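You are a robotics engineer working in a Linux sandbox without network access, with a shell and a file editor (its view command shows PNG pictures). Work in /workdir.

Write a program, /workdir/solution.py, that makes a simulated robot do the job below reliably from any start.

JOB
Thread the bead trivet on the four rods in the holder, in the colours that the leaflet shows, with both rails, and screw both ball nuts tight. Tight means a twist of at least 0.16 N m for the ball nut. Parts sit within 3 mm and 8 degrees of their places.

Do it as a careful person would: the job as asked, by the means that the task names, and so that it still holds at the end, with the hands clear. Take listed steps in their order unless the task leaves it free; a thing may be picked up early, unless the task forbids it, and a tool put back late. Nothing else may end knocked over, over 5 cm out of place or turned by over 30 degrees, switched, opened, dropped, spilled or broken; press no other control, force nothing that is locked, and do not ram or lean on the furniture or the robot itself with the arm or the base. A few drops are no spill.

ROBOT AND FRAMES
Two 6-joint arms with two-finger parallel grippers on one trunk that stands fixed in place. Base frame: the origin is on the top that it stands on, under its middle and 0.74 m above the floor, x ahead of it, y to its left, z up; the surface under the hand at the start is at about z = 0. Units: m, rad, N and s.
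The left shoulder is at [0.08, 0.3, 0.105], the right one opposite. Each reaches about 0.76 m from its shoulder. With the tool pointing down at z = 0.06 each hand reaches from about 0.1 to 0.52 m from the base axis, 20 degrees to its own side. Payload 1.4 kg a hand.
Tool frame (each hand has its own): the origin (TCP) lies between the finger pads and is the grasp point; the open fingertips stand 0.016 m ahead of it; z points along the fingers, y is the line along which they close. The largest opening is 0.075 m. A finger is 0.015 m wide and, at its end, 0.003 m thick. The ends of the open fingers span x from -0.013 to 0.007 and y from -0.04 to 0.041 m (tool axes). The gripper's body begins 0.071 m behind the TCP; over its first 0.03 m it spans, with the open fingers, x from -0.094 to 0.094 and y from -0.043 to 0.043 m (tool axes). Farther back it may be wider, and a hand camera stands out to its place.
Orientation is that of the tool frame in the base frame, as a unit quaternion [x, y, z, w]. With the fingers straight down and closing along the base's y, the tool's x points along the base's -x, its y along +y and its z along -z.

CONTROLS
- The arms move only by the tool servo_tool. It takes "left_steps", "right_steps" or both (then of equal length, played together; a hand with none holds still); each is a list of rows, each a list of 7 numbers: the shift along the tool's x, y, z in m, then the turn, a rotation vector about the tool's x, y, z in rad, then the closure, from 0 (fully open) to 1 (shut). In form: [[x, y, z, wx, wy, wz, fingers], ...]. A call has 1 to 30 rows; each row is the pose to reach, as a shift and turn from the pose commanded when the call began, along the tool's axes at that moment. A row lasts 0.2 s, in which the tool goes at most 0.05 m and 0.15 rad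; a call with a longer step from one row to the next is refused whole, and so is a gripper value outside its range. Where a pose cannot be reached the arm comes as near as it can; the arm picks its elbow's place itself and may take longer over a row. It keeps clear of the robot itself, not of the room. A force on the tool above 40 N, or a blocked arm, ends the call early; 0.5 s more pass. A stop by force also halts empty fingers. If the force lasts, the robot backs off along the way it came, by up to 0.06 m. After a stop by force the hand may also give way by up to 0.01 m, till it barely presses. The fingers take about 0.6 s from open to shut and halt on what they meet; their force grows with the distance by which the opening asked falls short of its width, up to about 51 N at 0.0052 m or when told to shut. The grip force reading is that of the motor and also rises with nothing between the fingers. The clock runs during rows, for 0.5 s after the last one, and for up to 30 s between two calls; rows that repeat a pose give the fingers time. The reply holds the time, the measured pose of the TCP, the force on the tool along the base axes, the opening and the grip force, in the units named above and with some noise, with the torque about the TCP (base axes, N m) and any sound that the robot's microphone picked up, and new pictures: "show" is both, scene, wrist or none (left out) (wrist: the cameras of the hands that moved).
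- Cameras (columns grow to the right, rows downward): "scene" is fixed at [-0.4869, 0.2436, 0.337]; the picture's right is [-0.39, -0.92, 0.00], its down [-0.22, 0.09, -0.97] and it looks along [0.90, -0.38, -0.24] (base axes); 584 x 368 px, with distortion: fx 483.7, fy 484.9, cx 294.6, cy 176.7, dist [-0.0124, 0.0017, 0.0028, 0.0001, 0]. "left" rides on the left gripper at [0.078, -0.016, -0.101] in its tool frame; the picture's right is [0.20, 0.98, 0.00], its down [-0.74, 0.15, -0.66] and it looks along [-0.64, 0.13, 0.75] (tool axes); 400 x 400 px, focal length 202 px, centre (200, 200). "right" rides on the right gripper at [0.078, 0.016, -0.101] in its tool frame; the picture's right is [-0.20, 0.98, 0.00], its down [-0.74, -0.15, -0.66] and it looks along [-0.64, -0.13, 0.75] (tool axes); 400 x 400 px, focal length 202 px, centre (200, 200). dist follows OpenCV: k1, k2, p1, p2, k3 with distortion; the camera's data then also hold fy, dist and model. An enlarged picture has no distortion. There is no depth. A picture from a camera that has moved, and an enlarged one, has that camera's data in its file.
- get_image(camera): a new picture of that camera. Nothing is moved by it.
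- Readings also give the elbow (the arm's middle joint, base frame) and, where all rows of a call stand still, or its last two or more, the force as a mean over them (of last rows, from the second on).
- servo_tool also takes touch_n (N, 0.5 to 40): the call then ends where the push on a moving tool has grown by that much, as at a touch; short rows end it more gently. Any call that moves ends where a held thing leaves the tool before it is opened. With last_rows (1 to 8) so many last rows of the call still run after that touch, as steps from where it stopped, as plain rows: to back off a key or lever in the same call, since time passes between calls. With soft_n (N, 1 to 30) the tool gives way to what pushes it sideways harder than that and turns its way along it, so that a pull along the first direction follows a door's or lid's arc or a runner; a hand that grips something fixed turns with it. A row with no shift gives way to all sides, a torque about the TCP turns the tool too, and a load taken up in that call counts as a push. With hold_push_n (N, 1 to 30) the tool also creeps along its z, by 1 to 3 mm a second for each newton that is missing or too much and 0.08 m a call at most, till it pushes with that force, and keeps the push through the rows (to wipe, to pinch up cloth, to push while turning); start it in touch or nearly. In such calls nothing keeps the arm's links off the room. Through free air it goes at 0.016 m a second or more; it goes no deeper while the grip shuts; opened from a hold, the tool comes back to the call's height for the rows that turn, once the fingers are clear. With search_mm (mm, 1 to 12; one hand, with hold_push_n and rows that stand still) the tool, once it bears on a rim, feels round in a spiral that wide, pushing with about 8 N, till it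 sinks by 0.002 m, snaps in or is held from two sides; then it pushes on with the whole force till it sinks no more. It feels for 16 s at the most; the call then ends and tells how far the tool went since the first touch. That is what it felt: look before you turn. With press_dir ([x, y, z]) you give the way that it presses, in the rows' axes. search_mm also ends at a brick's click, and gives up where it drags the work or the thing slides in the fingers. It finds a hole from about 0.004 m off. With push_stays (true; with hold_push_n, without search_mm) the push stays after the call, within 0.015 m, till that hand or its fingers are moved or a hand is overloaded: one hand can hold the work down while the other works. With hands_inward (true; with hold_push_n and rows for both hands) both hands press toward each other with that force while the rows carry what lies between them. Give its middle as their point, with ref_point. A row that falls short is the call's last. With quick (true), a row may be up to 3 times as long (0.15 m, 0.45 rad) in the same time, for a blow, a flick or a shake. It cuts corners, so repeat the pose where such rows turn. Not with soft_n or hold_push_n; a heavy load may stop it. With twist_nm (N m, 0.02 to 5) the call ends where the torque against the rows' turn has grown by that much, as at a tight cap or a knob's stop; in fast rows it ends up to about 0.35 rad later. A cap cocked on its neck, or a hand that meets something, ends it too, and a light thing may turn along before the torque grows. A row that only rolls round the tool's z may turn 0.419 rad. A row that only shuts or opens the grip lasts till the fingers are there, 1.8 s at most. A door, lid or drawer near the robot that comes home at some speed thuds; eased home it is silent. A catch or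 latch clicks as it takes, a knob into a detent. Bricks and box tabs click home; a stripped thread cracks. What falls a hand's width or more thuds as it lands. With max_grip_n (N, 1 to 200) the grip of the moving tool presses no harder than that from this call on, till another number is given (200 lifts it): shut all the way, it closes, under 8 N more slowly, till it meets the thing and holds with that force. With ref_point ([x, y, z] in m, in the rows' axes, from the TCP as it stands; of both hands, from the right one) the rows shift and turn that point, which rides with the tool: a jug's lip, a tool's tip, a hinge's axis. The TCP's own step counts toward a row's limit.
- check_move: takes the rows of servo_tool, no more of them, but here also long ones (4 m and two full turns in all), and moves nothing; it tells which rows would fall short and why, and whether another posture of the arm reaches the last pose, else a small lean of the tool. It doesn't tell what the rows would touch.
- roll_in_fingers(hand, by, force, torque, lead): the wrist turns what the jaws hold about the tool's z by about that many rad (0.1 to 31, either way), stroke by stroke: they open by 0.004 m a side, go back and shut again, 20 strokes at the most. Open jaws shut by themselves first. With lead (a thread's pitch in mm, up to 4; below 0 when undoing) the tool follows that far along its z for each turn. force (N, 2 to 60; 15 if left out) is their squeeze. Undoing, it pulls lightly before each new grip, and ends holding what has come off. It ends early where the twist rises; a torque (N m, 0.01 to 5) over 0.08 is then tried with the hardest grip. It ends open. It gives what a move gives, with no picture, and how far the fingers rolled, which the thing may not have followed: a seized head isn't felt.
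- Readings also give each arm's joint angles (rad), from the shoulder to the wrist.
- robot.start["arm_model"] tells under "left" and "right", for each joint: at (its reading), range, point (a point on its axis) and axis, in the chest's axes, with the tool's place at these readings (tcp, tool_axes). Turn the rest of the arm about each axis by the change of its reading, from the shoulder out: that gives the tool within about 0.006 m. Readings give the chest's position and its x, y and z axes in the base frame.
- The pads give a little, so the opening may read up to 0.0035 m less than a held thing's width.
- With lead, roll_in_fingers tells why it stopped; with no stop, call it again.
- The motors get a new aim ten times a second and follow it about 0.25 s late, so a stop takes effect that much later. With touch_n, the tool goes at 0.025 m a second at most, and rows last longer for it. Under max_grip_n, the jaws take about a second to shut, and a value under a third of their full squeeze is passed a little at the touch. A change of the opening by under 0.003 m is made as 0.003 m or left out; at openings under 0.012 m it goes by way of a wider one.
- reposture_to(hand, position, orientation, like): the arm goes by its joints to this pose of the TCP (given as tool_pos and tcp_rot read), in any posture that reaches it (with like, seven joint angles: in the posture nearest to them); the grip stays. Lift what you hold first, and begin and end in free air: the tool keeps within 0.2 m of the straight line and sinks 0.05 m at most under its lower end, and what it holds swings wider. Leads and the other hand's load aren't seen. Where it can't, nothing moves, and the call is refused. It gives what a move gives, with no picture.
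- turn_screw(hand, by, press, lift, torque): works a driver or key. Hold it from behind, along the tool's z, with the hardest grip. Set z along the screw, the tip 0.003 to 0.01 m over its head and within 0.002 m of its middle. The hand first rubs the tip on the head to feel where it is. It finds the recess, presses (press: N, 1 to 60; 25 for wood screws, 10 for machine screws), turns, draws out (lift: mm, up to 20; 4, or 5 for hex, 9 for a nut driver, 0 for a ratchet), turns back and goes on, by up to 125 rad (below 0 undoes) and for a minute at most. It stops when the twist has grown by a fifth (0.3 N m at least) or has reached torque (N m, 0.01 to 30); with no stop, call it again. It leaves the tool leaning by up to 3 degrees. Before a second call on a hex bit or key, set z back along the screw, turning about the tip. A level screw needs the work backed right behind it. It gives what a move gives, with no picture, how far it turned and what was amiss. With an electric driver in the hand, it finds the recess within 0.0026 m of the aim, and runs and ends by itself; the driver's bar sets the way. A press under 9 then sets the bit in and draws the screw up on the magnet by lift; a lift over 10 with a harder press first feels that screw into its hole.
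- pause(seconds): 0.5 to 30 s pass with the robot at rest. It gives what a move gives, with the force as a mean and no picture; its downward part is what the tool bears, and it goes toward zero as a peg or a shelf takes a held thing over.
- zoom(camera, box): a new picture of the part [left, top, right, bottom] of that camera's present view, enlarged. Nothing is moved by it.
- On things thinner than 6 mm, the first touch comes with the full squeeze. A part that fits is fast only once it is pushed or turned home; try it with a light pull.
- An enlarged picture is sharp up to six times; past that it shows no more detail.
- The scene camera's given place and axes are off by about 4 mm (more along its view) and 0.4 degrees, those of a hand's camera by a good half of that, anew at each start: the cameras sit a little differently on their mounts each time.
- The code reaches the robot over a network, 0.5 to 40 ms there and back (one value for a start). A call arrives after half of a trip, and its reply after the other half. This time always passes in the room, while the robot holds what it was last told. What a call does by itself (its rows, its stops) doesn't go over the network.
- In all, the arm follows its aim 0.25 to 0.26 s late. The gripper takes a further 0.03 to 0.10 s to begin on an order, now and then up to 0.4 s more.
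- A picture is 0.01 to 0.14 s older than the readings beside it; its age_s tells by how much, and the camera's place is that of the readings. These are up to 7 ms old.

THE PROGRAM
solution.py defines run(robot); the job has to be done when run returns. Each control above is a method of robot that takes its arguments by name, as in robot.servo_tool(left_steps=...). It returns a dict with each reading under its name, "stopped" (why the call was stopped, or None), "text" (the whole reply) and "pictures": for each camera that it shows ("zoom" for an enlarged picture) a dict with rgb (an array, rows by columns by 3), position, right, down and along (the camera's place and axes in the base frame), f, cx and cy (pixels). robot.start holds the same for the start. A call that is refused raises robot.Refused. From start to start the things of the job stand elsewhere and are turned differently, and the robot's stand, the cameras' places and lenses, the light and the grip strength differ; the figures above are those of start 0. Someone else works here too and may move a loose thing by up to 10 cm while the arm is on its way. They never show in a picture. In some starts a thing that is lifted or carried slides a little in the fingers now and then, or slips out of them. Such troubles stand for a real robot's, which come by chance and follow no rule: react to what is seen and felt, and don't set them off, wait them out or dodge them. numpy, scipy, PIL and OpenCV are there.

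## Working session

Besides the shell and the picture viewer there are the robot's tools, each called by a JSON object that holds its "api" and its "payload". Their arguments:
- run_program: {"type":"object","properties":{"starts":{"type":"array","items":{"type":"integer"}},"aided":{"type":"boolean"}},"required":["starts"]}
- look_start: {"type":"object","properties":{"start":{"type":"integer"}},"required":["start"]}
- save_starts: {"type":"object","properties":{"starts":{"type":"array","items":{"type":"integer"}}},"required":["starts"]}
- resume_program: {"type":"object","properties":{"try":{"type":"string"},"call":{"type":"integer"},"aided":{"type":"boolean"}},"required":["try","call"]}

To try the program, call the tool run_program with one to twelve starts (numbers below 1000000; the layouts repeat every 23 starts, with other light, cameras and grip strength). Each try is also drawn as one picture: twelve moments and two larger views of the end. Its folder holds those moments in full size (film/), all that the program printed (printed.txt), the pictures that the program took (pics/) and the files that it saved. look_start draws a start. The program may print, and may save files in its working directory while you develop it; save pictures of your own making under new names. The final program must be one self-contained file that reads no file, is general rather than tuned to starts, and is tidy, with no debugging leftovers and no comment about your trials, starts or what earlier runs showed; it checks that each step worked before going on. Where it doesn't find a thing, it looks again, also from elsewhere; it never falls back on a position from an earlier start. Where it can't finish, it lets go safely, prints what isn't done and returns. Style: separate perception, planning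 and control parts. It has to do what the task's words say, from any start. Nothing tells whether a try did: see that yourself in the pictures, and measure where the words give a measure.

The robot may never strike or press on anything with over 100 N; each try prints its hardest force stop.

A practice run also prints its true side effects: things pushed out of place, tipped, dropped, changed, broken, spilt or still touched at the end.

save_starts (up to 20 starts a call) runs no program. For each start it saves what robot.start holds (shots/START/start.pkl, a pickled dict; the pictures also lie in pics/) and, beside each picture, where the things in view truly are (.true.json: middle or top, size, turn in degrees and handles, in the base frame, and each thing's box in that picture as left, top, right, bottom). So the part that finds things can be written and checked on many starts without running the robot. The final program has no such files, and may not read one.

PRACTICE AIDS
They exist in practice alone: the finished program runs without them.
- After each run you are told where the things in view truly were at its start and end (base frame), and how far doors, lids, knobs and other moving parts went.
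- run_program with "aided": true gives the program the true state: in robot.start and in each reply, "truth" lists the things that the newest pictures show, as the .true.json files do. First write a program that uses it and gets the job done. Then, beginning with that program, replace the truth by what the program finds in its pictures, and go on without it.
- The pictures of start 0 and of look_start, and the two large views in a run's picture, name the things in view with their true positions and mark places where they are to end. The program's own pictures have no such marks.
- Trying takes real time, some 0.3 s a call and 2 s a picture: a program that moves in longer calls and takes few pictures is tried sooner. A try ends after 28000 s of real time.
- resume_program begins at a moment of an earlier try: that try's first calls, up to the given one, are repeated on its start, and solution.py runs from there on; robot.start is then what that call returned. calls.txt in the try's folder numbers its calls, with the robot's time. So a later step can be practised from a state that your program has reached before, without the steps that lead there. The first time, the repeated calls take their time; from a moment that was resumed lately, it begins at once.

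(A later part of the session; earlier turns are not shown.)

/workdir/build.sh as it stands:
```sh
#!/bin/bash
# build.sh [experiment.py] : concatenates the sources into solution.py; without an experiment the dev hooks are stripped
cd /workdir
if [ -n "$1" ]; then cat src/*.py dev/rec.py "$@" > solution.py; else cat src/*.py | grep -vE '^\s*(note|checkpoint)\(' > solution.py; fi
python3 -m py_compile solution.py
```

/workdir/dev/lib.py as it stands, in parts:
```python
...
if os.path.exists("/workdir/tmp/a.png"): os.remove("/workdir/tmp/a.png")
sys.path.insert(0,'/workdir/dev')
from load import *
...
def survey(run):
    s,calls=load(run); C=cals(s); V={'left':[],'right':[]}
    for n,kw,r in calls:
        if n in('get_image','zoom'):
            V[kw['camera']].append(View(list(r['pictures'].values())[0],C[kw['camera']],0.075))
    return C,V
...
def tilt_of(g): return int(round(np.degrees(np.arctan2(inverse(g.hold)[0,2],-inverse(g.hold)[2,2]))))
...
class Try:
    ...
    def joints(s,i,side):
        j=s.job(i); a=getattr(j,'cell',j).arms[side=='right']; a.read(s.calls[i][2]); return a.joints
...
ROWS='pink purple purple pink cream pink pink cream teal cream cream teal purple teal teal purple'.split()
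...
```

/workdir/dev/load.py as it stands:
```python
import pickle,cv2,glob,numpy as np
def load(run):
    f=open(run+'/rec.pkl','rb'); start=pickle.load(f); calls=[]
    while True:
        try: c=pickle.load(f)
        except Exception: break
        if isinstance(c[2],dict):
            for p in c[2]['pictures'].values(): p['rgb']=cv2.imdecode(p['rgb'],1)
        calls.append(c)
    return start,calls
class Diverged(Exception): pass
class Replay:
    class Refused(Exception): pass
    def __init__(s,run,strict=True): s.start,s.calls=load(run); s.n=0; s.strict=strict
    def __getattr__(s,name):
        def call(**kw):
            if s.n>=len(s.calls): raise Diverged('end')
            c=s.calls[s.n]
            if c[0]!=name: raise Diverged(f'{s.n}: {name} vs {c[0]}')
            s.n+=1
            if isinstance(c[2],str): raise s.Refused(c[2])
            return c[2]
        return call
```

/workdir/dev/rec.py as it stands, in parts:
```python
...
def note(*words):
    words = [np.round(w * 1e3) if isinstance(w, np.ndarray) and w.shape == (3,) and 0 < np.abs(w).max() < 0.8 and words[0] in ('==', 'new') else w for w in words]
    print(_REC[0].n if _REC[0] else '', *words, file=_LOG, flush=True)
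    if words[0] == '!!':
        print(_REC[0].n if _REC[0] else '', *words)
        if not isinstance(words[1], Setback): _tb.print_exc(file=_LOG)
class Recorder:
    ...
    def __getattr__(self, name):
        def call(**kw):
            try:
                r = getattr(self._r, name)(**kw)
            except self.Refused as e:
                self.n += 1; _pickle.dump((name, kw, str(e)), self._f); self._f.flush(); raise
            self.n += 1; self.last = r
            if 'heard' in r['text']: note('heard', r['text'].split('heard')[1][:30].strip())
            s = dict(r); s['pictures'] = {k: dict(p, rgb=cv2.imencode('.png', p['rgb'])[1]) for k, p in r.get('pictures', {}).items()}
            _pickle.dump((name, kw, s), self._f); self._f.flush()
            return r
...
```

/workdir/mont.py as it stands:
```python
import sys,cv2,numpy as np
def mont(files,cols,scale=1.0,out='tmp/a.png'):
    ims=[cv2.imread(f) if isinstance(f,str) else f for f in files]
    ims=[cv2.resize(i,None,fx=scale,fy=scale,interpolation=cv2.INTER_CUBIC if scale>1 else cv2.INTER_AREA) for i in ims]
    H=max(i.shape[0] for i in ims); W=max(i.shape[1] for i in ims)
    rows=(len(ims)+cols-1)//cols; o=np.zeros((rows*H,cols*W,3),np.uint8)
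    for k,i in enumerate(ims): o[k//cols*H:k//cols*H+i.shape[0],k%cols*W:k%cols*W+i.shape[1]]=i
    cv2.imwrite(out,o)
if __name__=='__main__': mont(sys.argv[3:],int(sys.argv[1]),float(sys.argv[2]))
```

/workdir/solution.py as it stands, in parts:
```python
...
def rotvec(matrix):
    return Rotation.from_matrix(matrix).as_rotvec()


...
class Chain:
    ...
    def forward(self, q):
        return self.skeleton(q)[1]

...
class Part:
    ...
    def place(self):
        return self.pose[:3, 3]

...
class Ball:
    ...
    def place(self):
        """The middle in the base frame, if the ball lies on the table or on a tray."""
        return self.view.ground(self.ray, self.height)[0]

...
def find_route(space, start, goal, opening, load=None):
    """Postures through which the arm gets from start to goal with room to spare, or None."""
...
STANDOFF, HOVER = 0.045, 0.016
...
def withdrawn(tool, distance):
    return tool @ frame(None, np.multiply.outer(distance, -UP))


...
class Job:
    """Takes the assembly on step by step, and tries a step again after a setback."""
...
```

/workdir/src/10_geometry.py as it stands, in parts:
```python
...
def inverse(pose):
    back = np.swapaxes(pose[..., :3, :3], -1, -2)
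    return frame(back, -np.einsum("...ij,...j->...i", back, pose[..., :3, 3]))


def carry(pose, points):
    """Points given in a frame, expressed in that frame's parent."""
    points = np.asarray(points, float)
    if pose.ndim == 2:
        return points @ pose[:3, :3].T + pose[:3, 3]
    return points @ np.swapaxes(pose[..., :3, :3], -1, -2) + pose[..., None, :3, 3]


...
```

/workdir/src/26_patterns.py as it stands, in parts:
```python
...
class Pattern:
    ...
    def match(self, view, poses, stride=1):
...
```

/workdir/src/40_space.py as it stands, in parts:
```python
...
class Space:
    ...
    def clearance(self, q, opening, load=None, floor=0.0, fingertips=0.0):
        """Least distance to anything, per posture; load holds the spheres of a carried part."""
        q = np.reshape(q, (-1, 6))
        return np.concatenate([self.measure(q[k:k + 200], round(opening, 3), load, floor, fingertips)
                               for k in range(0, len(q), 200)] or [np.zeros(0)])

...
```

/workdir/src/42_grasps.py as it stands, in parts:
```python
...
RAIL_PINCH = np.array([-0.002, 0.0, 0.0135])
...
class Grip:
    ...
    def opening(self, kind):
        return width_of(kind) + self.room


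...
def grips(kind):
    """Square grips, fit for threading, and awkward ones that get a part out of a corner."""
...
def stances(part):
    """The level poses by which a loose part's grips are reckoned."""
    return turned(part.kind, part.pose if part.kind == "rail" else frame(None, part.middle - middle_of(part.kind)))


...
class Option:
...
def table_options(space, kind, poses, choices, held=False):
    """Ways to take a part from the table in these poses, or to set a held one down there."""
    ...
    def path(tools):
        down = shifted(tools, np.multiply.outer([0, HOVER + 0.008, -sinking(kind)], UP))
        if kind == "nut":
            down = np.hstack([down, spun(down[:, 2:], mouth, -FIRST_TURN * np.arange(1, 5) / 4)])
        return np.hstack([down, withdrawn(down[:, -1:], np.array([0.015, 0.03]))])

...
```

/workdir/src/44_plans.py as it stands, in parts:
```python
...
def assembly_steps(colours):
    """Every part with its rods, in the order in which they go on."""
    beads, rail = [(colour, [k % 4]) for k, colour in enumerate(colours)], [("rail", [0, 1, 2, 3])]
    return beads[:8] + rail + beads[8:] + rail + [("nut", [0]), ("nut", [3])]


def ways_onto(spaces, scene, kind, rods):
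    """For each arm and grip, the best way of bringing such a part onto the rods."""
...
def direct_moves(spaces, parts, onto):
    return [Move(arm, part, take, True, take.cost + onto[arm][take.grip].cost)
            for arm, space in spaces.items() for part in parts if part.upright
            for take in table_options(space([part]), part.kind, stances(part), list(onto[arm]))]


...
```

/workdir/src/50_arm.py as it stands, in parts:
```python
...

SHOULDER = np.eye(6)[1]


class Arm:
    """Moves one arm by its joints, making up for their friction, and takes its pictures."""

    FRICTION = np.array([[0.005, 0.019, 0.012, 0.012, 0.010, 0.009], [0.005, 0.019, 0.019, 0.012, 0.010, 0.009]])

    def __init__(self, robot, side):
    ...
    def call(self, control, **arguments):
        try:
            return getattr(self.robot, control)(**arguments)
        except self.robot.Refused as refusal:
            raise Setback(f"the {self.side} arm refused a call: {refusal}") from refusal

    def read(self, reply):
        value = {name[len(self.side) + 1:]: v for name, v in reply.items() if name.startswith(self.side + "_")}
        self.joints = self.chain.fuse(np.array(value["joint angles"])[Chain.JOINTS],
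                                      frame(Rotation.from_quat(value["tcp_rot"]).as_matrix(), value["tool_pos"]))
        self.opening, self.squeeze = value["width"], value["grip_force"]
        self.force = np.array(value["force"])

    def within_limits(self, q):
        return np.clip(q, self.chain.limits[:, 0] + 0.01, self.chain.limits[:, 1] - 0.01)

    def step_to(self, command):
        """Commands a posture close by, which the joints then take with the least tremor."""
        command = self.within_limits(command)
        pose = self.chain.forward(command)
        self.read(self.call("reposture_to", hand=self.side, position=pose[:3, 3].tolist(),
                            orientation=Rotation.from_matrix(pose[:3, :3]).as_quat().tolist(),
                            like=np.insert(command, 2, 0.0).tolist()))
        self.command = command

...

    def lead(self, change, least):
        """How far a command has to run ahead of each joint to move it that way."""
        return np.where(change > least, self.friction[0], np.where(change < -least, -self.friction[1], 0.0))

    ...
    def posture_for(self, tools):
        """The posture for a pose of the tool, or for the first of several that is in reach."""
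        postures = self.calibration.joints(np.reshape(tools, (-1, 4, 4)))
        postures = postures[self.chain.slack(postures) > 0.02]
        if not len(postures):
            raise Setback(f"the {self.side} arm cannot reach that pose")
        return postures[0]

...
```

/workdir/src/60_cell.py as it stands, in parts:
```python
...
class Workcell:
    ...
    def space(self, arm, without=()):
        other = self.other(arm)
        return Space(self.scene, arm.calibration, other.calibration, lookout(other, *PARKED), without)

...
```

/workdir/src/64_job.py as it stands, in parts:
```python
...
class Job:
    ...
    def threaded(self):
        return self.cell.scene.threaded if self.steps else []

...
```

View /workdir/tmp/b.png

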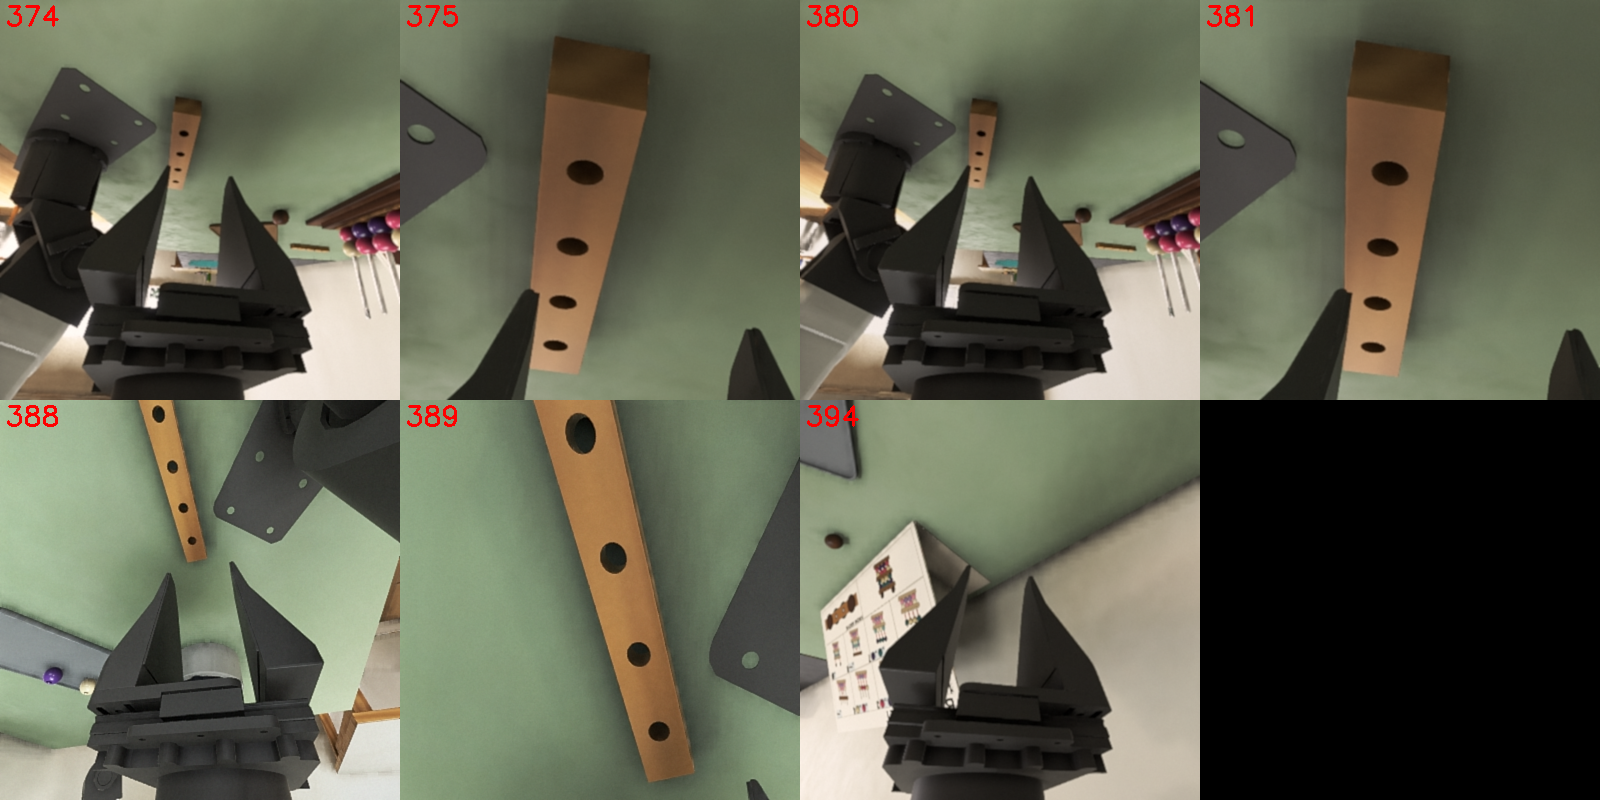

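View /workdir/runs/029_start21/film.png

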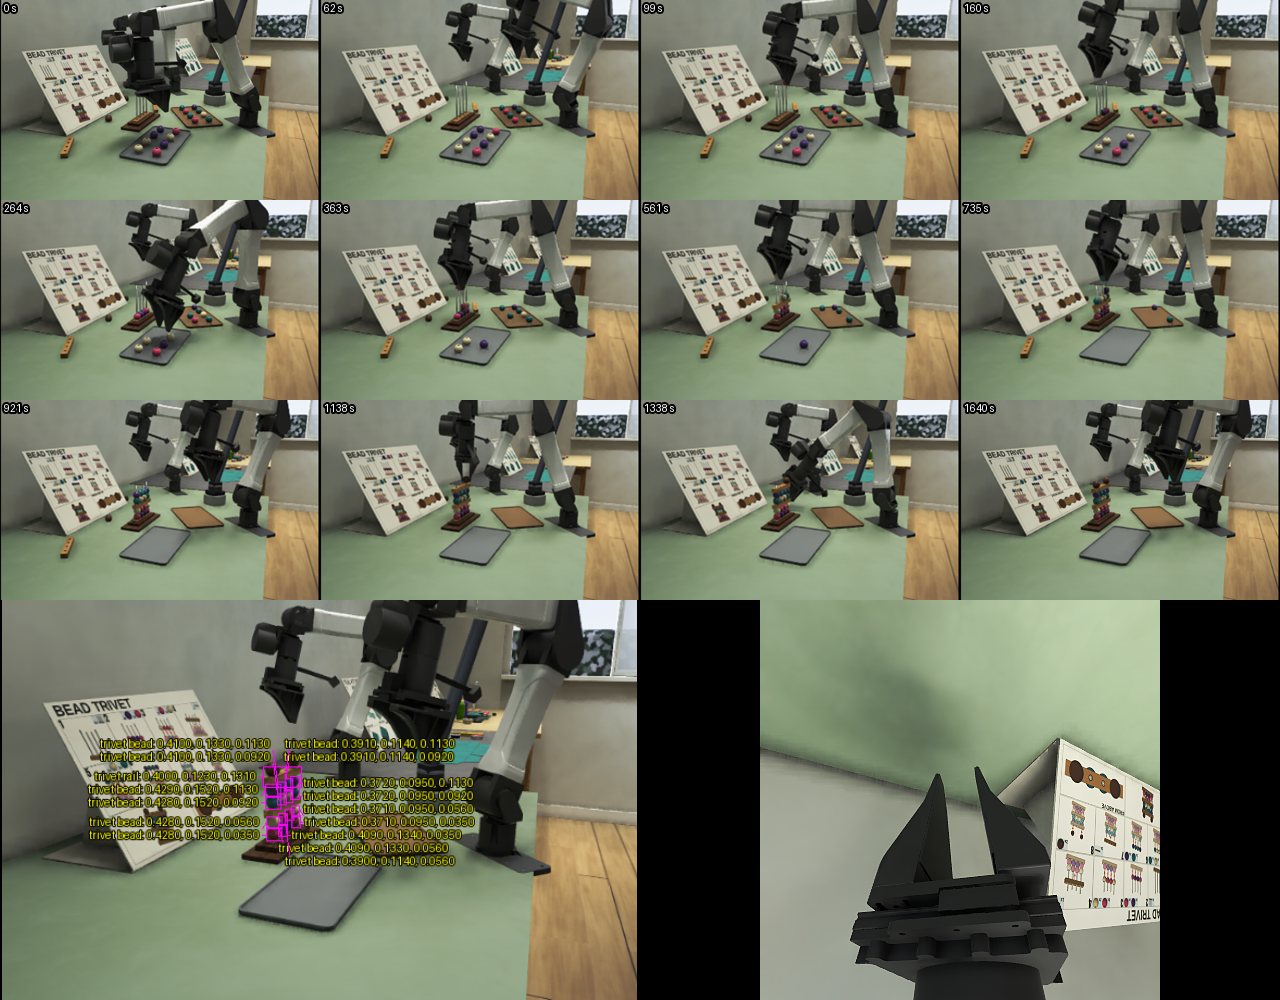

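```bash
cd /workdir && for n in 374 380 388 394; do cat runs/029_start20/pics/${n}_*.json | cut -c1-170; echo; done; cat > tmp/d17.py <<'E'
import sys; sys.path.insert(0,'/workdir/dev')
from lib import *
import re,collections
cnt=collections.Counter(); ex={}
for run in sorted(glob.glob('/workdir/runs/02[4-8]_*')):
    f=open(run+'/rec.pkl','rb'); pickle.load(f)
    while True:
        try: n,kw,r=pickle.load(f)
        except Exception: break
        if n in('zoom','get_image'): continue
        t=r if isinstance(r,str) else r['text'].split('\nt:')[0].split('t: ')[0] if r['text'][:2]!='t:' else ''
        k=(n,isinstance(r,str),re.sub(r'[-\d.]+','#',t)[:230]); cnt[k]+=1; ex[k]=run
for k,v in cnt.most_common(): print(v,k,ex[k][-12:])
E
python3 tmp/d17.py
```

```text
{"position": [0.0143, -0.0959, 0.1226], "right": [0.6324, 0.7652, -0.1205], "down": [0.3429, -0.137, 0.9293], "along": [0.6945, -0.6291, -0.349], "f": 202.3, "cx": 200.0,

{"position": [0.0145, -0.0869, 0.1261], "right": [0.6624, 0.7384, -0.1271], "down": [0.3408, -0.1458, 0.9287], "along": [0.6673, -0.6585, -0.3481], "f": 202.3, "cx": 200.

{"position": [0.1291, -0.2521, 0.1762], "right": [-0.9172, -0.3981, -0.0182], "down": [-0.3176, 0.7025, 0.6368], "along": [-0.2407, 0.5898, -0.7707], "f": 202.3, "cx": 20

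{"position": [0.1645, 0.2947, 0.3019], "right": [-0.1447, 0.9894, -0.0013], "down": [0.5744, 0.0851, 0.8141], "along": [0.8057, 0.1171, -0.5806], "f": 202.3, "cx": 200.0,

10716 ('servo_tool', False, '') /028_start58
3630 ('reposture_to', False, '') /028_start58
```

```bash
cd /workdir && cat > tmp/d17.py <<'E'
import sys; sys.path.insert(0,'/workdir/dev')
from lib import *
import re,collections
cnt=collections.Counter(); ex={}
for run in sorted(glob.glob('/workdir/runs/02[4-8]_*')):
    f=open(run+'/rec.pkl','rb'); pickle.load(f); i=0
    while True:
        try: n,kw,r=pickle.load(f); i+=1
        except Exception: break
        if n in('zoom','get_image'): continue
        for t in ([r] if isinstance(r,str) else r['text'].split('\n')):
            k=(n,isinstance(r,str),re.sub(r'[-\d.]+','#',t)[:200]); cnt[k]+=1; ex[k]=run,i
for k,v in cnt.most_common():
    if not re.match(r'(left|right)_|chest|t:',k[2]): print(v,k,ex[k][0][-12:],ex[k][1])
E
python3 tmp/d17.py; grep -rh "fall short" runs/00*/printed.txt | cut -c1-420 | sort | uniq | awk 'NR%8==1' | head -20
```

```text
7503 ('servo_tool', False, "right joints allow a turn about the tool's z of: [#, #]") /028_start58 1165
3213 ('servo_tool', False, "left joints allow a turn about the tool's z of: [#, #]") /028_start58 1070
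110 ('servo_tool', False, 'heard: thud') /028_start58 229
39 ('servo_tool', False, 'stopped in row # (right hand): the torque grew by the amount asked; the commanded pose is now the measured one') /028_start58 1157
3 ('servo_tool', False, 'stopped in row # (left hand): the torque grew by the amount asked; the commanded pose is now the measured one') /028_start48 958
1 ('servo_tool', False, 'stopped in row # (right hand): the held thing left the tool; the commanded pose is now the measured one') s/024_start1 879
1 ('servo_tool', False, "right hand out of reach, approached as far as the arm can: row # (row #: the arm would meet the robot's body; short by # m and # rad)") /024_start16 233
1 ('reposture_to', False, 'heard: thud') /027_start30 528
right hand would fall short: row 1 (row 1: the arm is stretched; short by 0.06 m and 0.0 rad; no clear posture reaches the last pose from here; it does with the tool turned by [-0.087, -0.524, 0.0] rad about the base axes)
```

```bash
cd /workdir && cat > tmp/d18.py <<'E'
import sys; sys.path.insert(0,'/workdir/dev')
from lib import *
cell=pickle.load(open('/workdir/tmp/cell20.pkl','rb')); sc=cell.scene
for kind,rods in assembly_steps(ROWS)[:8]:
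    sc.threaded.append((kind,rods))
rails=[p for p in sc.loose if p.kind=='rail']
onto=ways_onto(cell.spaces,sc,'rail',[0,1,2,3])
print({a.side:[(tilt_of(g),round(o.cost,1)) for g,o in w.items()] for a,w in onto.items()})
def desc(g):
    R=inverse(g.approach); return 'direct' if g.direct else 'awk', tilt_of(g), np.round(carry(R,RAIL_PINCH)[0],2), round(np.degrees(np.arcsin(R[2,1]))), round(np.degrees(np.arcsin(R[0,1])))
for m in sorted(direct_moves(cell.spaces,rails,onto),key=lambda m:m.cost):
    print(m.arm.side,m.part.place,round(m.cost,1),desc(m.take.grip),m.arm.calibration.joints(m.take.tool))
for part in rails:
  for arm in cell.arms:
    sp=cell.space(arm,[part]); O=sorted(table_options(sp,'rail',stances(part),grips('rail')),key=lambda o:o.cost)
    print(arm.side,part.place,len(O))
    for o in O[:14]:
        q=arm.calibration.joints(o.tool); print('   %.1f'%o.cost,desc(o.grip),q.round(2),sp.clearance(q,o.grip.opening('rail'),fingertips=.03))
E
python3 tmp/d18.py; python3 - <<'E'
import pickle
f=open('/workdir/runs/024_start16/rec.pkl','rb'); pickle.load(f); i=0
while i<236:
    n,kw,r=pickle.load(f); i+=1
    if i>=231 and n not in('zoom','get_image'): print(i,n,len(kw.get('right_steps',[])),r['t'],r['right_joint angles'],[l for l in r['text'].split('\n') if 'reach' in l], list(r.keys()) if i==233 else '')
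E
```

```text
{'left': [(40, np.float64(1.9)), (35, np.float64(1.5)), (30, np.float64(1.4))], 'right': []}
left [ 0.1216 -0.2083  0.    ] 4.0 ('direct', 30, np.float64(0.0), 0, 0) [1.515  0.7182 1.2962 0.6697 1.8813 0.6188]
left [ 0.1216 -0.2083  0.    ] 4.2 ('direct', 35, np.float64(0.0), 0, 0) [1.5351 0.6578 1.4294 0.526  1.9386 0.612 ]
left [ 0.6638 -0.2431  0.    ] 0
right [ 0.6638 -0.2431  0.    ] 36
   3.0 ('awk', 35, np.float64(-0.0), -11, 8) [ 0.1   0.93  0.98  0.58  1.58 -0.34] [0.0173]
   3.0 ('awk', 35, np.float64(0.0), 0, 22) [ 0.08  1.02  0.8   0.72  1.55 -0.06] [0.0154]
   3.8 ('awk', 35, np.float64(-0.04), 0, 22) [ 0.04  0.82  1.17  0.56  1.53 -0.09] [0.0163]
   3.8 ('awk', 35, np.float64(-0.04), 0, 0) [-0.01  0.88  1.04  0.69  1.29 -0.46] [0.0088]
   5.1 ('awk', 35, np.float64(-0.04), -11, 8) [ 0.07  0.76  1.29  0.44  1.55 -0.37] [0.0112]
   5.2 ('awk', 40, np.float64(-0.04), 0, 0) [-0.02  0.8   1.22  0.51  1.24 -0.44] [0.0071]
   5.3 ('awk', 35, np.float64(-0.0), -11, 29) [0.16 1.02 0.82 0.69 1.84 0.01] [0.0217]
   5.3 ('awk', 40, np.float64(0.0), -11, 31) [0.16 0.91 1.07 0.47 1.83 0.01] [0.0159]
   5.3 ('direct', 35, np.float64(0.0), 0, 0) [ 0.03  1.12  0.59  0.89  1.31 -0.42] [0.0099]
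   5.4 ('awk', 40, np.float64(0.0), 0, 50) [0.15 0.96 0.94 0.6  1.89 0.39] [0.0243]
   5.4 ('awk', 40, np.float64(0.0), -11, 9) [ 0.09  0.85  1.17  0.39  1.54 -0.33] [0.0083]
   5.4 ('awk', 40, np.float64(0.04), -11, 9) [ 0.13  1.06  0.79  0.57  1.56 -0.3 ] [0.0159]
   6.1 ('awk', 40, np.float64(0.0), 0, 22) [ 0.07  0.9   1.06  0.49  1.54 -0.05] [0.0061]
   6.2 ('awk', 35, np.float64(-0.04), -11, 29) [ 0.13  0.81  1.2   0.51  1.82 -0.02] [0.0221]
left [ 0.1216 -0.2083  0.    ] 28
   2.5 ('direct', 30, np.float64(0.0), 0, 0) [1.51 0.72 1.3  0.67 1.88 0.62] [0.0081]
   2.7 ('direct', 35, np.float64(0.0), 0, 0) [1.54 0.66 1.43 0.53 1.94 0.61] [0.0084]
   3.5 ('awk', 20, np.float64(-0.04), 0, 0) [1.53 0.73 1.24 0.87 1.78 0.67] [0.0084]
   3.8 ('awk', 20, np.float64(-0.04), -13, 5) [1.45 0.59 1.5  0.6  1.55 0.58] [0.016]
   4.4 ('awk', 35, np.float64(-0.04), 0, -22) [1.63 0.68 1.37 0.79 2.12 1.11] [0.0239]
   4.4 ('awk', 35, np.float64(-0.0), -11, 8) [1.45 0.55 1.65 0.27 1.68 0.51] [0.0155]
   4.7 ('awk', 35, np.float64(0.04), -11, 8) [1.41 0.67 1.45 0.35 1.65 0.47] [0.0128]
   4.8 ('awk', 40, np.float64(0.04), -11, 9) [1.42 0.62 1.57 0.19 1.7  0.46] [0.0151]
   4.8 ('awk', 20, np.float64(-0.0), -13, -17) [1.44 0.71 1.3  0.7  1.71 0.92] [0.0167]
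   4.9 ('awk', 40, np.float64(-0.04), 0, -22) [1.66 0.65 1.44 0.72 2.21 1.11] [0.0239]
   5.7 ('awk', 40, np.float64(0.0), 0, -22) [1.6  0.76 1.26 0.74 2.19 1.04] [0.0077]
   6.0 ('awk', 35, np.float64(0.0), 0, -22) [1.57 0.8  1.17 0.84 2.11 1.04] [0.0065]
   6.0 ('awk', 20, np.float64(-0.04), 0, -22) [1.54 0.79 1.12 1.03 1.88 1.07] [0.0093]
   6.1 ('awk', 35, np.float64(-0.04), 0, 50) [ 1.46  0.48  1.73  0.31  1.41 -0.19] [0.0176]
right [ 0.1216 -0.2083  0.    ] 35
   3.4 ('awk', 20, np.float64(0.0), 13, -5) [ 0.77 -0.34  2.55  1.17  1.25 -1.55] [0.0182]
   3.9 ('awk', 0, np.float64(0.0), 14, 0) [ 1.14 -0.26  2.51  1.12  1.5  -1.1 ] [0.0163]
   4.1 ('awk', 20, np.float64(0.04), 0, -22) [ 1.1  -0.56  2.64  1.06  1.26 -1.52] [0.0172]
   4.3 ('awk', 0, np.float64(0.0), -14, 0) [ 0.62 -0.3   2.55  1.15  1.62  1.53] [0.0163]
   4.4 ('awk', 20, np.float64(0.04), 13, -5) [ 1.02 -0.34  2.54  1.08  1.2  -1.29] [0.0215]
   4.7 ('awk', 0, np.float64(0.04), 0, -22) [ 1.56 -0.47  2.61  1.    1.61 -1.06] [0.0178]
   5.0 ('awk', 0, np.float64(-0.04), 0, -22) [ 0.94 -0.52  2.64  1.04  1.6   1.47] [0.0178]
   5.0 ('awk', 20, np.float64(0.04), -13, 5) [ 0.76 -0.3   2.53  1.2   1.92  1.76] [0.0164]
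   5.1 ('awk', 0, np.float64(0.04), 14, 0) [ 1.33 -0.18  2.45  1.08  1.46 -0.91] [0.0287]
   5.2 ('awk', 20, np.float64(-0.04), 13, -5) [ 0.5  -0.3   2.53  1.23  1.32 -1.82] [0.0149]
   5.4 ('awk', 0, np.float64(0.04), -14, 0) [ 0.38 -0.27  2.52  1.13  1.68  1.29] [0.0163]
   5.5 ('awk', 0, np.float64(-0.04), 14, 0) [ 0.91 -0.31  2.55  1.15  1.55 -1.33] [0.0163]
   5.5 ('awk', 0, np.float64(0.04), 0, 0) [ 1.5  -0.4   2.57  0.97  1.61 -0.73] [0.0067]
   5.5 ('awk', 20, np.float64(-0.0), -13, -17) [ 1.12 -0.29  2.52  1.19  1.93  1.73] [0.0201]
232 servo_tool 0 299.7 [0.01, -0.417, 0.0, 1.883, 1.417, 1.569, 0.005] [] 
233 servo_tool 16 303.0 [1.292, -0.449, 0.0, 2.423, 0.82, 1.555, -0.052] ["right hand out of reach, approached as far as the arm can: row 14 (row 14: the arm would meet the robot's body; short by 0.005 m and 0.017 rad)"] ['stopped', 'text', 't', 'left_tool_pos', 'left_tcp_rot', 'left_force', 'left_wrist_torque', 'left_width', 'left_grip_force', 'left_joint angles', 'left_elbow', 'right_tool_pos', 'right_tcp_rot', 'right_force', 'right_wrist_torque', 'right_width', 'right_grip_force', 'right_joint angles', 'right_elbow', 'right hand out of reach, approached as far as the arm can', "right joints allow a turn about the tool's z of", 'chest position', 'chest axes', 'pictures']
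236 servo_tool 5 305.1 [1.264, -0.333, 0.0, 2.457, 0.677, 1.557, -0.052] [] 
```

```bash
cd /workdir && python3 - <<'E'
import re
s=open('src/50_arm.py').read()
old=s[s.index("    def step_to(self, command):"):s.index("    def lead(self, change, least):")]
open('tmp/old_play.txt','w').write(old)
new='''    def reposture(self, command):
        """Sends one joint command; returns whether it was taken, which it is not close to the robot's body."""
        pose = self.chain.forward(command)
        with suppress(Setback):
            self.read(self.call("reposture_to", hand=self.side, position=pose[:3, 3].tolist(),
                                orientation=Rotation.from_matrix(pose[:3, :3]).as_quat().tolist(),
                                like=np.insert(command, 2, 0.0).tolist()))
            self.command = command
        return self.command is command

    def step_to(self, command):
        """Commands a posture close by, which the joints then take with the least tremor."""
        if not self.reposture(self.within_limits(command)):
            self.play([command] * 2)

    def rest(self):
        """Makes the present posture the commanded one, so that no joint creeps on."""
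        self.command = self.joints
        self.reposture(self.within_limits(self.joints))

    def rows_between(self, start, goal):
        """Postures that lead from one to another in steps no longer than a row may be."""
        for count in itertools.count(1):
            postures = np.linspace(start, goal, count + 1)
            poses = self.chain.forward(postures)
            steps = as_rows(inverse(poses[:-1]) @ poses[1:]).reshape(count, 2, 3)
            if not (np.linalg.norm(steps, axis=2) > [0.044, 0.135]).any():
                return postures[1:]

    def play(self, commands, **options):
        """Sends joint commands as rows of 0.2 s each."""
        commands = self.within_limits(commands)
        rows = np.vstack([self.rows_between(*pair) for pair in zip([self.command, *commands], commands)])
        for first in range(0, len(rows), 30):
            part = rows[first:first + 30]
            steps = as_rows(inverse(self.chain.forward(self.command)) @ self.chain.forward(part))
            steps = np.c_[steps, np.full(len(part), self.closure)]
            reply = self.call("servo_tool", **{self.side + "_steps": steps.tolist()}, **options)
            self.command = part[-1]
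            self.read(reply)
            halt = reply["stopped"] or ("out of reach" in reply["text"] and "it fell short of a pose")
            if halt:
                self.rest()
                raise (Twisted if "torque grew" in halt else Setback)(f"the {self.side} arm was stopped: {halt}")

'''
s=s.replace(old,new)
s=s.replace('''SHOULDER = np.eye(6)[1]

''','''SHOULDER = np.eye(6)[1]


def as_rows(steps):
    """Relative poses as shifts and rotation vectors."""
    return np.c_[steps[:, :3, 3], rotvec(steps[:, :3, :3])]

''')
open('src/50_arm.py','w').write(s)
s=open('dev/rec.py').read()
s=s.replace("self._f.flush(); raise","self._f.flush(); note('refused', name, str(e)[:200]); raise")
s=s.replace("            if 'heard' in r['text']","            for l in r['text'].split('\\n'):\n                if 'out of reach' in l: note('short', l[:300])\n            if 'heard' in r['text']")
open('dev/rec.py','w').write(s)
import pickle
print(pickle.load(open('shots/20/start.pkl','rb'))['left_tool_pos'])
open('exp/near.py','w').write('''

# dev: what the robot allows close to its body
_run, _checkpoint, _steps = run, checkpoint, assembly_steps
class _Stop(Exception): pass
class _Old:
'''+old+'''
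def _explore(cell):
    part = min((p for p in cell.scene.loose if p.kind == 'rail'), key=lambda p: p.place[0])
    for arm in cell.arms:
        sp = cell.space(arm, [part])
        options = sorted(table_options(sp, 'rail', stances(part), grips('rail')), key=lambda o: o.cost)
        for o in options[:30]:
            goal = arm.posture_for(withdrawn(o.tool, STANDOFF)); q = arm.calibration.joints(o.tool)
            way = find_route(cell.space(arm), arm.joints, goal, o.grip.opening('rail'))
            if way is None: note('no route'); continue
            way = [arm.joints] + way; n = 26 // (len(way) - 1)
            rows = np.vstack([np.linspace(a, b, n + 1)[1:] for a, b in zip(way, way[1:])] + [np.linspace(goal, q, 5)[1:]])
            steps = as_rows(inverse(arm.chain.forward(arm.command)) @ arm.chain.forward(rows))
            try: t = arm.robot.check_move(**{arm.side + '_steps': np.c_[steps, np.full(len(steps), .45)].tolist()})['text']
            except arm.robot.Refused as e: t = str(e)
            note('CHECK', arm.side, '%.1f' % o.cost, o.grip.direct, len(rows), q.round(3).tolist(), '%.4f' % sp.clearance(q, .04, fingertips=.03)[0], t[:420].replace('\\n', ' | '))
_OLD = [False]
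def checkpoint(job):
    _checkpoint(job)
    if not _OLD[0] and not job.threaded: _explore(job.cell)
    if len(job.threaded) >= (9 if _OLD[0] else 2): raise _Stop
def run(robot):
    global assembly_steps
    if np.allclose(robot.start['left_tool_pos'], @POS@, atol=2e-4):
        _OLD[0] = True; Job.PATIENCE = 5
        for k in ('step_to', 'rest', 'play'): setattr(Arm, k, getattr(_Old, k))
    else:
        assembly_steps = lambda colours: [("rail", [0, 1, 2, 3])] * 3
    try: _run(Recorder(robot))
    except _Stop: print('all threaded')
'''.replace('@POS@',str(list(pickle.load(open('shots/20/start.pkl','rb'))['left_tool_pos']))))
E
./build.sh exp/near.py; tail -12 solution.py
```

```text
[0.3056, 0.2954, 0.1227]
    _checkpoint(job)
    if not _OLD[0] and not job.threaded: _explore(job.cell)
    if len(job.threaded) >= (9 if _OLD[0] else 2): raise _Stop
def run(robot):
    global assembly_steps
    if np.allclose(robot.start['left_tool_pos'], [0.3056, 0.2954, 0.1227], atol=2e-4):
        _OLD[0] = True; Job.PATIENCE = 5
        for k in ('step_to', 'rest', 'play'): setattr(Arm, k, getattr(_Old, k))
    else:
        assembly_steps = lambda colours: [("rail", [0, 1, 2, 3])] * 3
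    try: _run(Recorder(robot))
    except _Stop: print('all threaded')
```

```bash
cd /workdir && python3 - <<'E'
import pickle
s=pickle.load(open('shots/20/start.pkl','rb')); f=s['pictures']['left']['f']; p=s['pictures']['scene']['position']; print(f,p)
t=open('exp/near.py').read()
t=t.replace("np.allclose(robot.start['left_tool_pos'], [0.3056, 0.2954, 0.1227], atol=2e-4)","np.allclose(robot.start['pictures']['scene']['position'], %s, atol=2e-4)"%list(map(float,p)))
open('exp/near.py','w').write(t)
E
./build.sh exp/near.py; tail -8 solution.py
```

```text
202.3 [-0.645   0.0328  0.3346]
    global assembly_steps
    if np.allclose(robot.start['pictures']['scene']['position'], [-0.645, 0.0328, 0.3346], atol=2e-4):
        _OLD[0] = True; Job.PATIENCE = 5
        for k in ('step_to', 'rest', 'play'): setattr(Arm, k, getattr(_Old, k))
    else:
        assembly_steps = lambda colours: [("rail", [0, 1, 2, 3])] * 3
    try: _run(Recorder(robot))
    except _Stop: print('all threaded')
```

{"api": "run_program", "payload": {"starts": [20,43,66,21]}}

```text
start 20: the program ran to its end; ended at 487 s after 364 calls; force stops 0; side effects: none; picture: runs/031_start20/film.png
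truly, at the start (base frame, m): trivet bead middle [0.51, -0.323, 0.015], turned -23.0 degrees; trivet bead middle [0.14, 0.07, 0.015], turned -16.0 degrees; trivet bead middle [0.258, 0.093, 0.015], turned -16.0 degrees; trivet bead middle [0.41, -0.282, 0.015], turned -23.0 degrees; trivet bead middle [0.154, 0.122, 0.015], turned -16.0 degrees; trivet bead middle [0.088, 0.085, 0.015], turned -16.0 degrees; trivet bead middle [0.244, 0.041, 0.015], turned -16.0 degrees; trivet bead middle [0.44, -0.352, 0.015], turned -23.0 degrees; trivet rail middle [0.125, -0.21, 0.007], turned -53.0 degrees; trivet bead middle [0.56, -0.344, 0.015], turned -23.0 degrees; trivet bead middle [0.192, 0.056, 0.015], turned -16.0 degrees; trivet bead middle [0.102, 0.137, 0.015], turned -16.0 degrees; trivet bead middle [0.46, -0.302, 0.015], turned -23.0 degrees; trivet bead middle [0.539, -0.394, 0.015], turned -23.0 degrees; trivet bead middle [0.39, -0.331, 0.015], turned -23.0 degrees; trivet bead middle [0.489, -0.373, 0.015], turned -23.0 degrees
truly, at the end (base frame, m): trivet bead middle [0.342, -0.067, 0.035], turned -11.0 degrees; trivet bead middle [0.14, 0.07, 0.015], turned -16.0 degrees; trivet bead middle [0.38, -0.105, 0.035], turned -92.0 degrees; trivet bead middle [0.381, -0.105, 0.056], turned -46.0 degrees; trivet bead middle [0.399, -0.124, 0.056], turned -101.0 degrees; trivet bead middle [0.361, -0.086, 0.056], turned 80.0 degrees; trivet bead middle [0.399, -0.124, 0.035], turned -64.0 degrees; trivet bead middle [0.44, -0.352, 0.015], turned -23.0 degrees; trivet rail middle [0.125, -0.21, 0.007], turned -53.0 degrees; trivet bead middle [0.56, -0.344, 0.015], turned -23.0 degrees; trivet bead middle [0.192, 0.055, 0.015], turned -16.0 degrees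; trivet bead middle [0.343, -0.067, 0.056], turned -113.0 degrees; trivet bead middle [0.46, -0.302, 0.015], turned -23.0 degrees; trivet bead middle [0.539, -0.393, 0.015], turned -23.0 degrees; trivet bead middle [0.39, -0.331, 0.015], turned -23.0 degrees; trivet bead middle [0.49, -0.373, 0.015], turned -23.0 degrees
318 !! the left arm refused a call: it found no way there; nothing moved
Setback after 8 parts: the left arm refused a call: it found no way there; nothing moved.
323 !! the right arm cannot reach that pose
Setback after 8 parts: the right arm cannot reach that pose.
328 !! the right arm refused a call: it found no way there; nothing moved
Setback after 8 parts: the right arm refused a call: it found no way there; nothing moved.
334 !! the left arm refused a call: it found no way there; nothing moved
Setback after 8 parts: the left arm refused a call: it found no way there; nothing moved.
341 !! the right arm refused a call: it found no way there; nothing moved
Setback after 8 parts: the right arm refused a call: it found no way there; nothing moved.
Not done: rail on rod 1, 2, 3, 4; teal on rod 1; cream on rod 2; cream on rod 3; teal on rod 4; purple on rod 1; teal on rod 2; teal on rod 3; purple on rod 4; rail on rod 1, 2, 3, 4; nut on rod 1; nut on rod 4; tightening 2 of the nuts (the right arm refused a call: it found no way there; nothing moved).

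start 43: the program ran to its end; ended at 646 s after 339 calls; force stops 0; side effects: none; picture: runs/031_start43/film.png
truly, at the start (base frame, m): trivet bead middle [0.51, -0.323, 0.015], turned -23.0 degrees; trivet bead middle [0.14, 0.07, 0.015], turned -16.0 degrees; trivet bead middle [0.258, 0.093, 0.015], turned -16.0 degrees; trivet bead middle [0.41, -0.282, 0.015], turned -23.0 degrees; trivet bead middle [0.154, 0.122, 0.015], turned -16.0 degrees; trivet bead middle [0.088, 0.085, 0.015], turned -16.0 degrees; trivet bead middle [0.244, 0.041, 0.015], turned -16.0 degrees; trivet bead middle [0.44, -0.352, 0.015], turned -23.0 degrees; trivet rail middle [0.125, -0.21, 0.007], turned -53.0 degrees; trivet bead middle [0.56, -0.344, 0.015], turned -23.0 degrees; trivet bead middle [0.192, 0.056, 0.015], turned -16.0 degrees; trivet bead middle [0.102, 0.137, 0.015], turned -16.0 degrees; trivet bead middle [0.46, -0.302, 0.015], turned -23.0 degrees; trivet bead middle [0.539, -0.394, 0.015], turned -23.0 degrees; trivet bead middle [0.39, -0.331, 0.015], turned -23.0 degrees; trivet bead middle [0.489, -0.373, 0.015], turned -23.0 degrees
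truly, at the end (base frame, m): trivet bead middle [0.51, -0.323, 0.015], turned -23.0 degrees; trivet bead middle [0.14, 0.07, 0.015], turned -16.0 degrees; trivet bead middle [0.258, 0.093, 0.015], turned -16.0 degrees; trivet bead middle [0.41, -0.282, 0.015], turned -23.0 degrees; trivet bead middle [0.154, 0.122, 0.015], turned -16.0 degrees; trivet bead middle [0.088, 0.085, 0.015], turned -16.0 degrees; trivet bead middle [0.244, 0.041, 0.015], turned -16.0 degrees; trivet bead middle [0.44, -0.352, 0.015], turned -23.0 degrees; trivet rail middle [0.125, -0.21, 0.007], turned -53.0 degrees; trivet bead middle [0.56, -0.344, 0.015], turned -23.0 degrees; trivet bead middle [0.192, 0.056, 0.015], turned -16.0 degrees; trivet bead middle [0.102, 0.137, 0.015], turned -16.0 degrees; trivet bead middle [0.46, -0.302, 0.015], turned -23.0 degrees; trivet bead middle [0.539, -0.394, 0.015], turned -23.0 degrees; trivet bead middle [0.39, -0.331, 0.015], turned -23.0 degrees; trivet bead middle [0.489, -0.373, 0.015], turned -23.0 degrees
ht arm was stopped: it fell short of a pose
Setback after 1 parts: the right arm was stopped: it fell short of a pose.
218 !! the right arm was stopped: it fell short of a pose
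Setback after 1 parts: the right arm was stopped: it fell short of a pose.
222 !! the left arm was stopped: it fell short of a pose
Setback after 1 parts: the left arm was stopped: it fell short of a pose.
232 !! the right arm was stopped: it fell short of a pose
Setback after 1 parts: the right arm was stopped: it fell short of a pose.
236 !! the left arm was stopped: it fell short of a pose
Setback after 1 parts: the left arm was stopped: it fell short of a pose.
248 !! the right arm was stopped: it fell short of a pose
Setback after 1 parts: the right arm was stopped: it fell short of a pose.
256 !! the right arm was stopped: it fell short of a pose
Setback after 1 parts: the right arm was stopped: it fell short of a pose.
260 !! the left arm was stopped: it fell short of a pose
Setback after 1 parts: the left arm was stopped: it fell short of a pose.
268 !! the right arm was stopped: it fell short of a pose
Setback after 1 parts: the right arm was stopped: it fell short of a pose.
272 !! the left arm was stopped: it fell short of a pose
Setback after 1 parts: the left arm was stopped: it fell short of a pose.
280 !! the right arm was stopped: it fell short of a pose
Setback after 1 parts: the right arm was stopped: it fell short of a pose.
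284 !! the left arm was stopped: it fell short of a pose
Setback after 1 parts: the left arm was stopped: it fell short of a pose.
292 !! the right arm was stopped: it fell short of a pose
Setback after 1 parts: the right arm was stopped: it fell short of a pose.
296 !! the left arm was stopped: it fell short of a pose
Setback after 1 parts: the left arm was stopped: it fell short of a pose.
316 !! the right arm was stopped: it fell short of a pose
Setback after 1 parts: the right arm was stopped: it fell short of a pose.
320 !! the left arm was stopped: it fell short of a pose
Setback after 1 parts: the left arm was stopped: it fell short of a pose.
334 !! the right arm was stopped: it fell short of a pose
Setback after 1 parts: the right arm was stopped: it fell short of a pose.
338 !! the left arm was stopped: it fell short of a pose
Setback after 1 parts: the left arm was stopped: it fell short of a pose.
Not done: rail on rod 1, 2, 3, 4; rail on rod 1, 2, 3, 4; tightening 2 of the nuts (the left arm was stopped: it fell short of a pose).

start 66: the program ran to its end; ended at 613 s after 325 calls; force stops 0; side effects: none; picture: runs/031_start66/film.png
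truly, at the start (base frame, m): trivet bead middle [0.51, -0.323, 0.015], turned -23.0 degrees; trivet bead middle [0.14, 0.07, 0.015], turned -16.0 degrees; trivet bead middle [0.258, 0.093, 0.015], turned -16.0 degrees; trivet bead middle [0.41, -0.282, 0.015], turned -23.0 degrees; trivet bead middle [0.154, 0.122, 0.015], turned -16.0 degrees; trivet bead middle [0.088, 0.085, 0.015], turned -16.0 degrees; trivet bead middle [0.244, 0.041, 0.015], turned -16.0 degrees; trivet bead middle [0.44, -0.352, 0.015], turned -23.0 degrees; trivet rail middle [0.125, -0.21, 0.007], turned -53.0 degrees; trivet bead middle [0.56, -0.344, 0.015], turned -23.0 degrees; trivet bead middle [0.192, 0.056, 0.015], turned -16.0 degrees; trivet bead middle [0.102, 0.137, 0.015], turned -16.0 degrees; trivet bead middle [0.46, -0.302, 0.015], turned -23.0 degrees; trivet bead middle [0.539, -0.394, 0.015], turned -23.0 degrees; trivet bead middle [0.39, -0.331, 0.015], turned -23.0 degrees; trivet bead middle [0.489, -0.373, 0.015], turned -23.0 degrees
truly, at the end (base frame, m): trivet bead middle [0.51, -0.323, 0.015], turned -23.0 degrees; trivet bead middle [0.14, 0.07, 0.015], turned -16.0 degrees; trivet bead middle [0.258, 0.093, 0.015], turned -16.0 degrees; trivet bead middle [0.41, -0.282, 0.015], turned -23.0 degrees; trivet bead middle [0.154, 0.122, 0.015], turned -16.0 degrees; trivet bead middle [0.088, 0.085, 0.015], turned -16.0 degrees; trivet bead middle [0.244, 0.041, 0.015], turned -16.0 degrees; trivet bead middle [0.44, -0.352, 0.015], turned -23.0 degrees; trivet rail middle [0.125, -0.21, 0.007], turned -53.0 degrees; trivet bead middle [0.56, -0.344, 0.015], turned -23.0 degrees; trivet bead middle [0.192, 0.056, 0.015], turned -16.0 degrees; trivet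 bead middle [0.102, 0.137, 0.015], turned -16.0 degrees; trivet bead middle [0.46, -0.302, 0.015], turned -23.0 degrees; trivet bead middle [0.539, -0.394, 0.015], turned -23.0 degrees; trivet bead middle [0.39, -0.331, 0.015], turned -23.0 degrees; trivet bead middle [0.489, -0.373, 0.015], turned -23.0 degrees
ht arm was stopped: it fell short of a pose
Setback after 1 parts: the right arm was stopped: it fell short of a pose.
221 !! the right arm was stopped: it fell short of a pose
Setback after 1 parts: the right arm was stopped: it fell short of a pose.
223 !! the right arm was stopped: it fell short of a pose
Setback after 1 parts: the right arm was stopped: it fell short of a pose.
226 !! the left arm was stopped: it fell short of a pose
Setback after 1 parts: the left arm was stopped: it fell short of a pose.
234 !! the right arm was stopped: it fell short of a pose
Setback after 1 parts: the right arm was stopped: it fell short of a pose.
238 !! the left arm was stopped: it fell short of a pose
Setback after 1 parts: the left arm was stopped: it fell short of a pose.
248 !! the right arm was stopped: it fell short of a pose
Setback after 1 parts: the right arm was stopped: it fell short of a pose.
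252 !! the left arm was stopped: it fell short of a pose
Setback after 1 parts: the left arm was stopped: it fell short of a pose.
260 !! the right arm was stopped: it fell short of a pose
Setback after 1 parts: the right arm was stopped: it fell short of a pose.
264 !! the left arm was stopped: it fell short of a pose
Setback after 1 parts: the left arm was stopped: it fell short of a pose.
278 !! the right arm was stopped: it fell short of a pose
Setback after 1 parts: the right arm was stopped: it fell short of a pose.
282 !! the left arm was stopped: it fell short of a pose
Setback after 1 parts: the left arm was stopped: it fell short of a pose.
290 !! the right arm was stopped: it fell short of a pose
Setback after 1 parts: the right arm was stopped: it fell short of a pose.
294 !! the left arm was stopped: it fell short of a pose
Setback after 1 parts: the left arm was stopped: it fell short of a pose.
308 !! the right arm was stopped: it fell short of a pose
Setback after 1 parts: the right arm was stopped: it fell short of a pose.
312 !! the left arm was stopped: it fell short of a pose
Setback after 1 parts: the left arm was stopped: it fell short of a pose.
320 !! the right arm was stopped: it fell short of a pose
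Setback after 1 parts: the right arm was stopped: it fell short of a pose.
324 !! the left arm was stopped: it fell short of a pose
Setback after 1 parts: the left arm was stopped: it fell short of a pose.
Not done: rail on rod 1, 2, 3, 4; rail on rod 1, 2, 3, 4; tightening 2 of the nuts (the left arm was stopped: it fell short of a pose).

start 21: the program ran to its end; ended at 299 s after 284 calls; force stops 0; side effects: none; picture: runs/031_start21/film.png
truly, at the start (base frame, m): trivet bead middle [0.209, 0.109, 0.015], turned -101.0 degrees; trivet bead middle [0.417, 0.365, 0.015], turned -135.0 degrees; trivet bead middle [0.38, 0.25, 0.015], turned -135.0 degrees; trivet bead middle [0.229, 0.215, 0.015], turned -101.0 degrees; trivet bead middle [0.456, 0.327, 0.015], turned -135.0 degrees; trivet bead middle [0.455, 0.403, 0.015], turned -135.0 degrees; trivet bead middle [0.341, 0.288, 0.015], turned -135.0 degrees; trivet bead middle [0.166, 0.172, 0.015], turned -101.0 degrees; trivet rail middle [0.67, 0.259, 0.007], turned 76.0 degrees; trivet bead middle [0.198, 0.056, 0.015], turned -101.0 degrees; trivet bead middle [0.379, 0.327, 0.015], turned -135.0 degrees; trivet bead middle [0.494, 0.365, 0.015], turned -135.0 degrees; trivet bead middle [0.219, 0.162, 0.015], turned -101.0 degrees; trivet bead middle [0.145, 0.066, 0.015], turned -101.0 degrees; trivet bead middle [0.176, 0.225, 0.015], turned -101.0 degrees; trivet bead middle [0.156, 0.119, 0.015], turned -101.0 degrees
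truly, at the end (base frame, m): trivet bead middle [0.209, 0.109, 0.015], turned -101.0 degrees; trivet bead middle [0.417, 0.365, 0.015], turned -135.0 degrees; trivet bead middle [0.38, 0.25, 0.015], turned -135.0 degrees; trivet bead middle [0.229, 0.215, 0.015], turned -101.0 degrees; trivet bead middle [0.456, 0.327, 0.015], turned -135.0 degrees; trivet bead middle [0.455, 0.403, 0.015], turned -135.0 degrees; trivet bead middle [0.341, 0.288, 0.015], turned -135.0 degrees; trivet bead middle [0.166, 0.172, 0.015], turned -101.0 degrees; trivet rail middle [0.4, 0.124, 0.045], turned -135.0 degrees; trivet bead middle [0.198, 0.056, 0.015], turned -101.0 degrees; trivet bead middle [0.379, 0.327, 0.015], turned -135.0 degrees; trivet bead middle [0.494, 0.365, 0.015], turned -135.0 degrees; trivet bead middle [0.219, 0.162, 0.015], turned -101.0 degrees; trivet bead middle [0.145, 0.066, 0.015], turned -101.0 degrees; trivet bead middle [0.176, 0.225, 0.015], turned -101.0 degrees; trivet bead middle [0.156, 0.119, 0.015], turned -101.0 degrees
109 !! the rail part has moved
Setback after 0 parts: the rail part has moved.
160 !! the rail part is not where it was
Setback after 1 parts: the rail part is not where it was.
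all threaded
```

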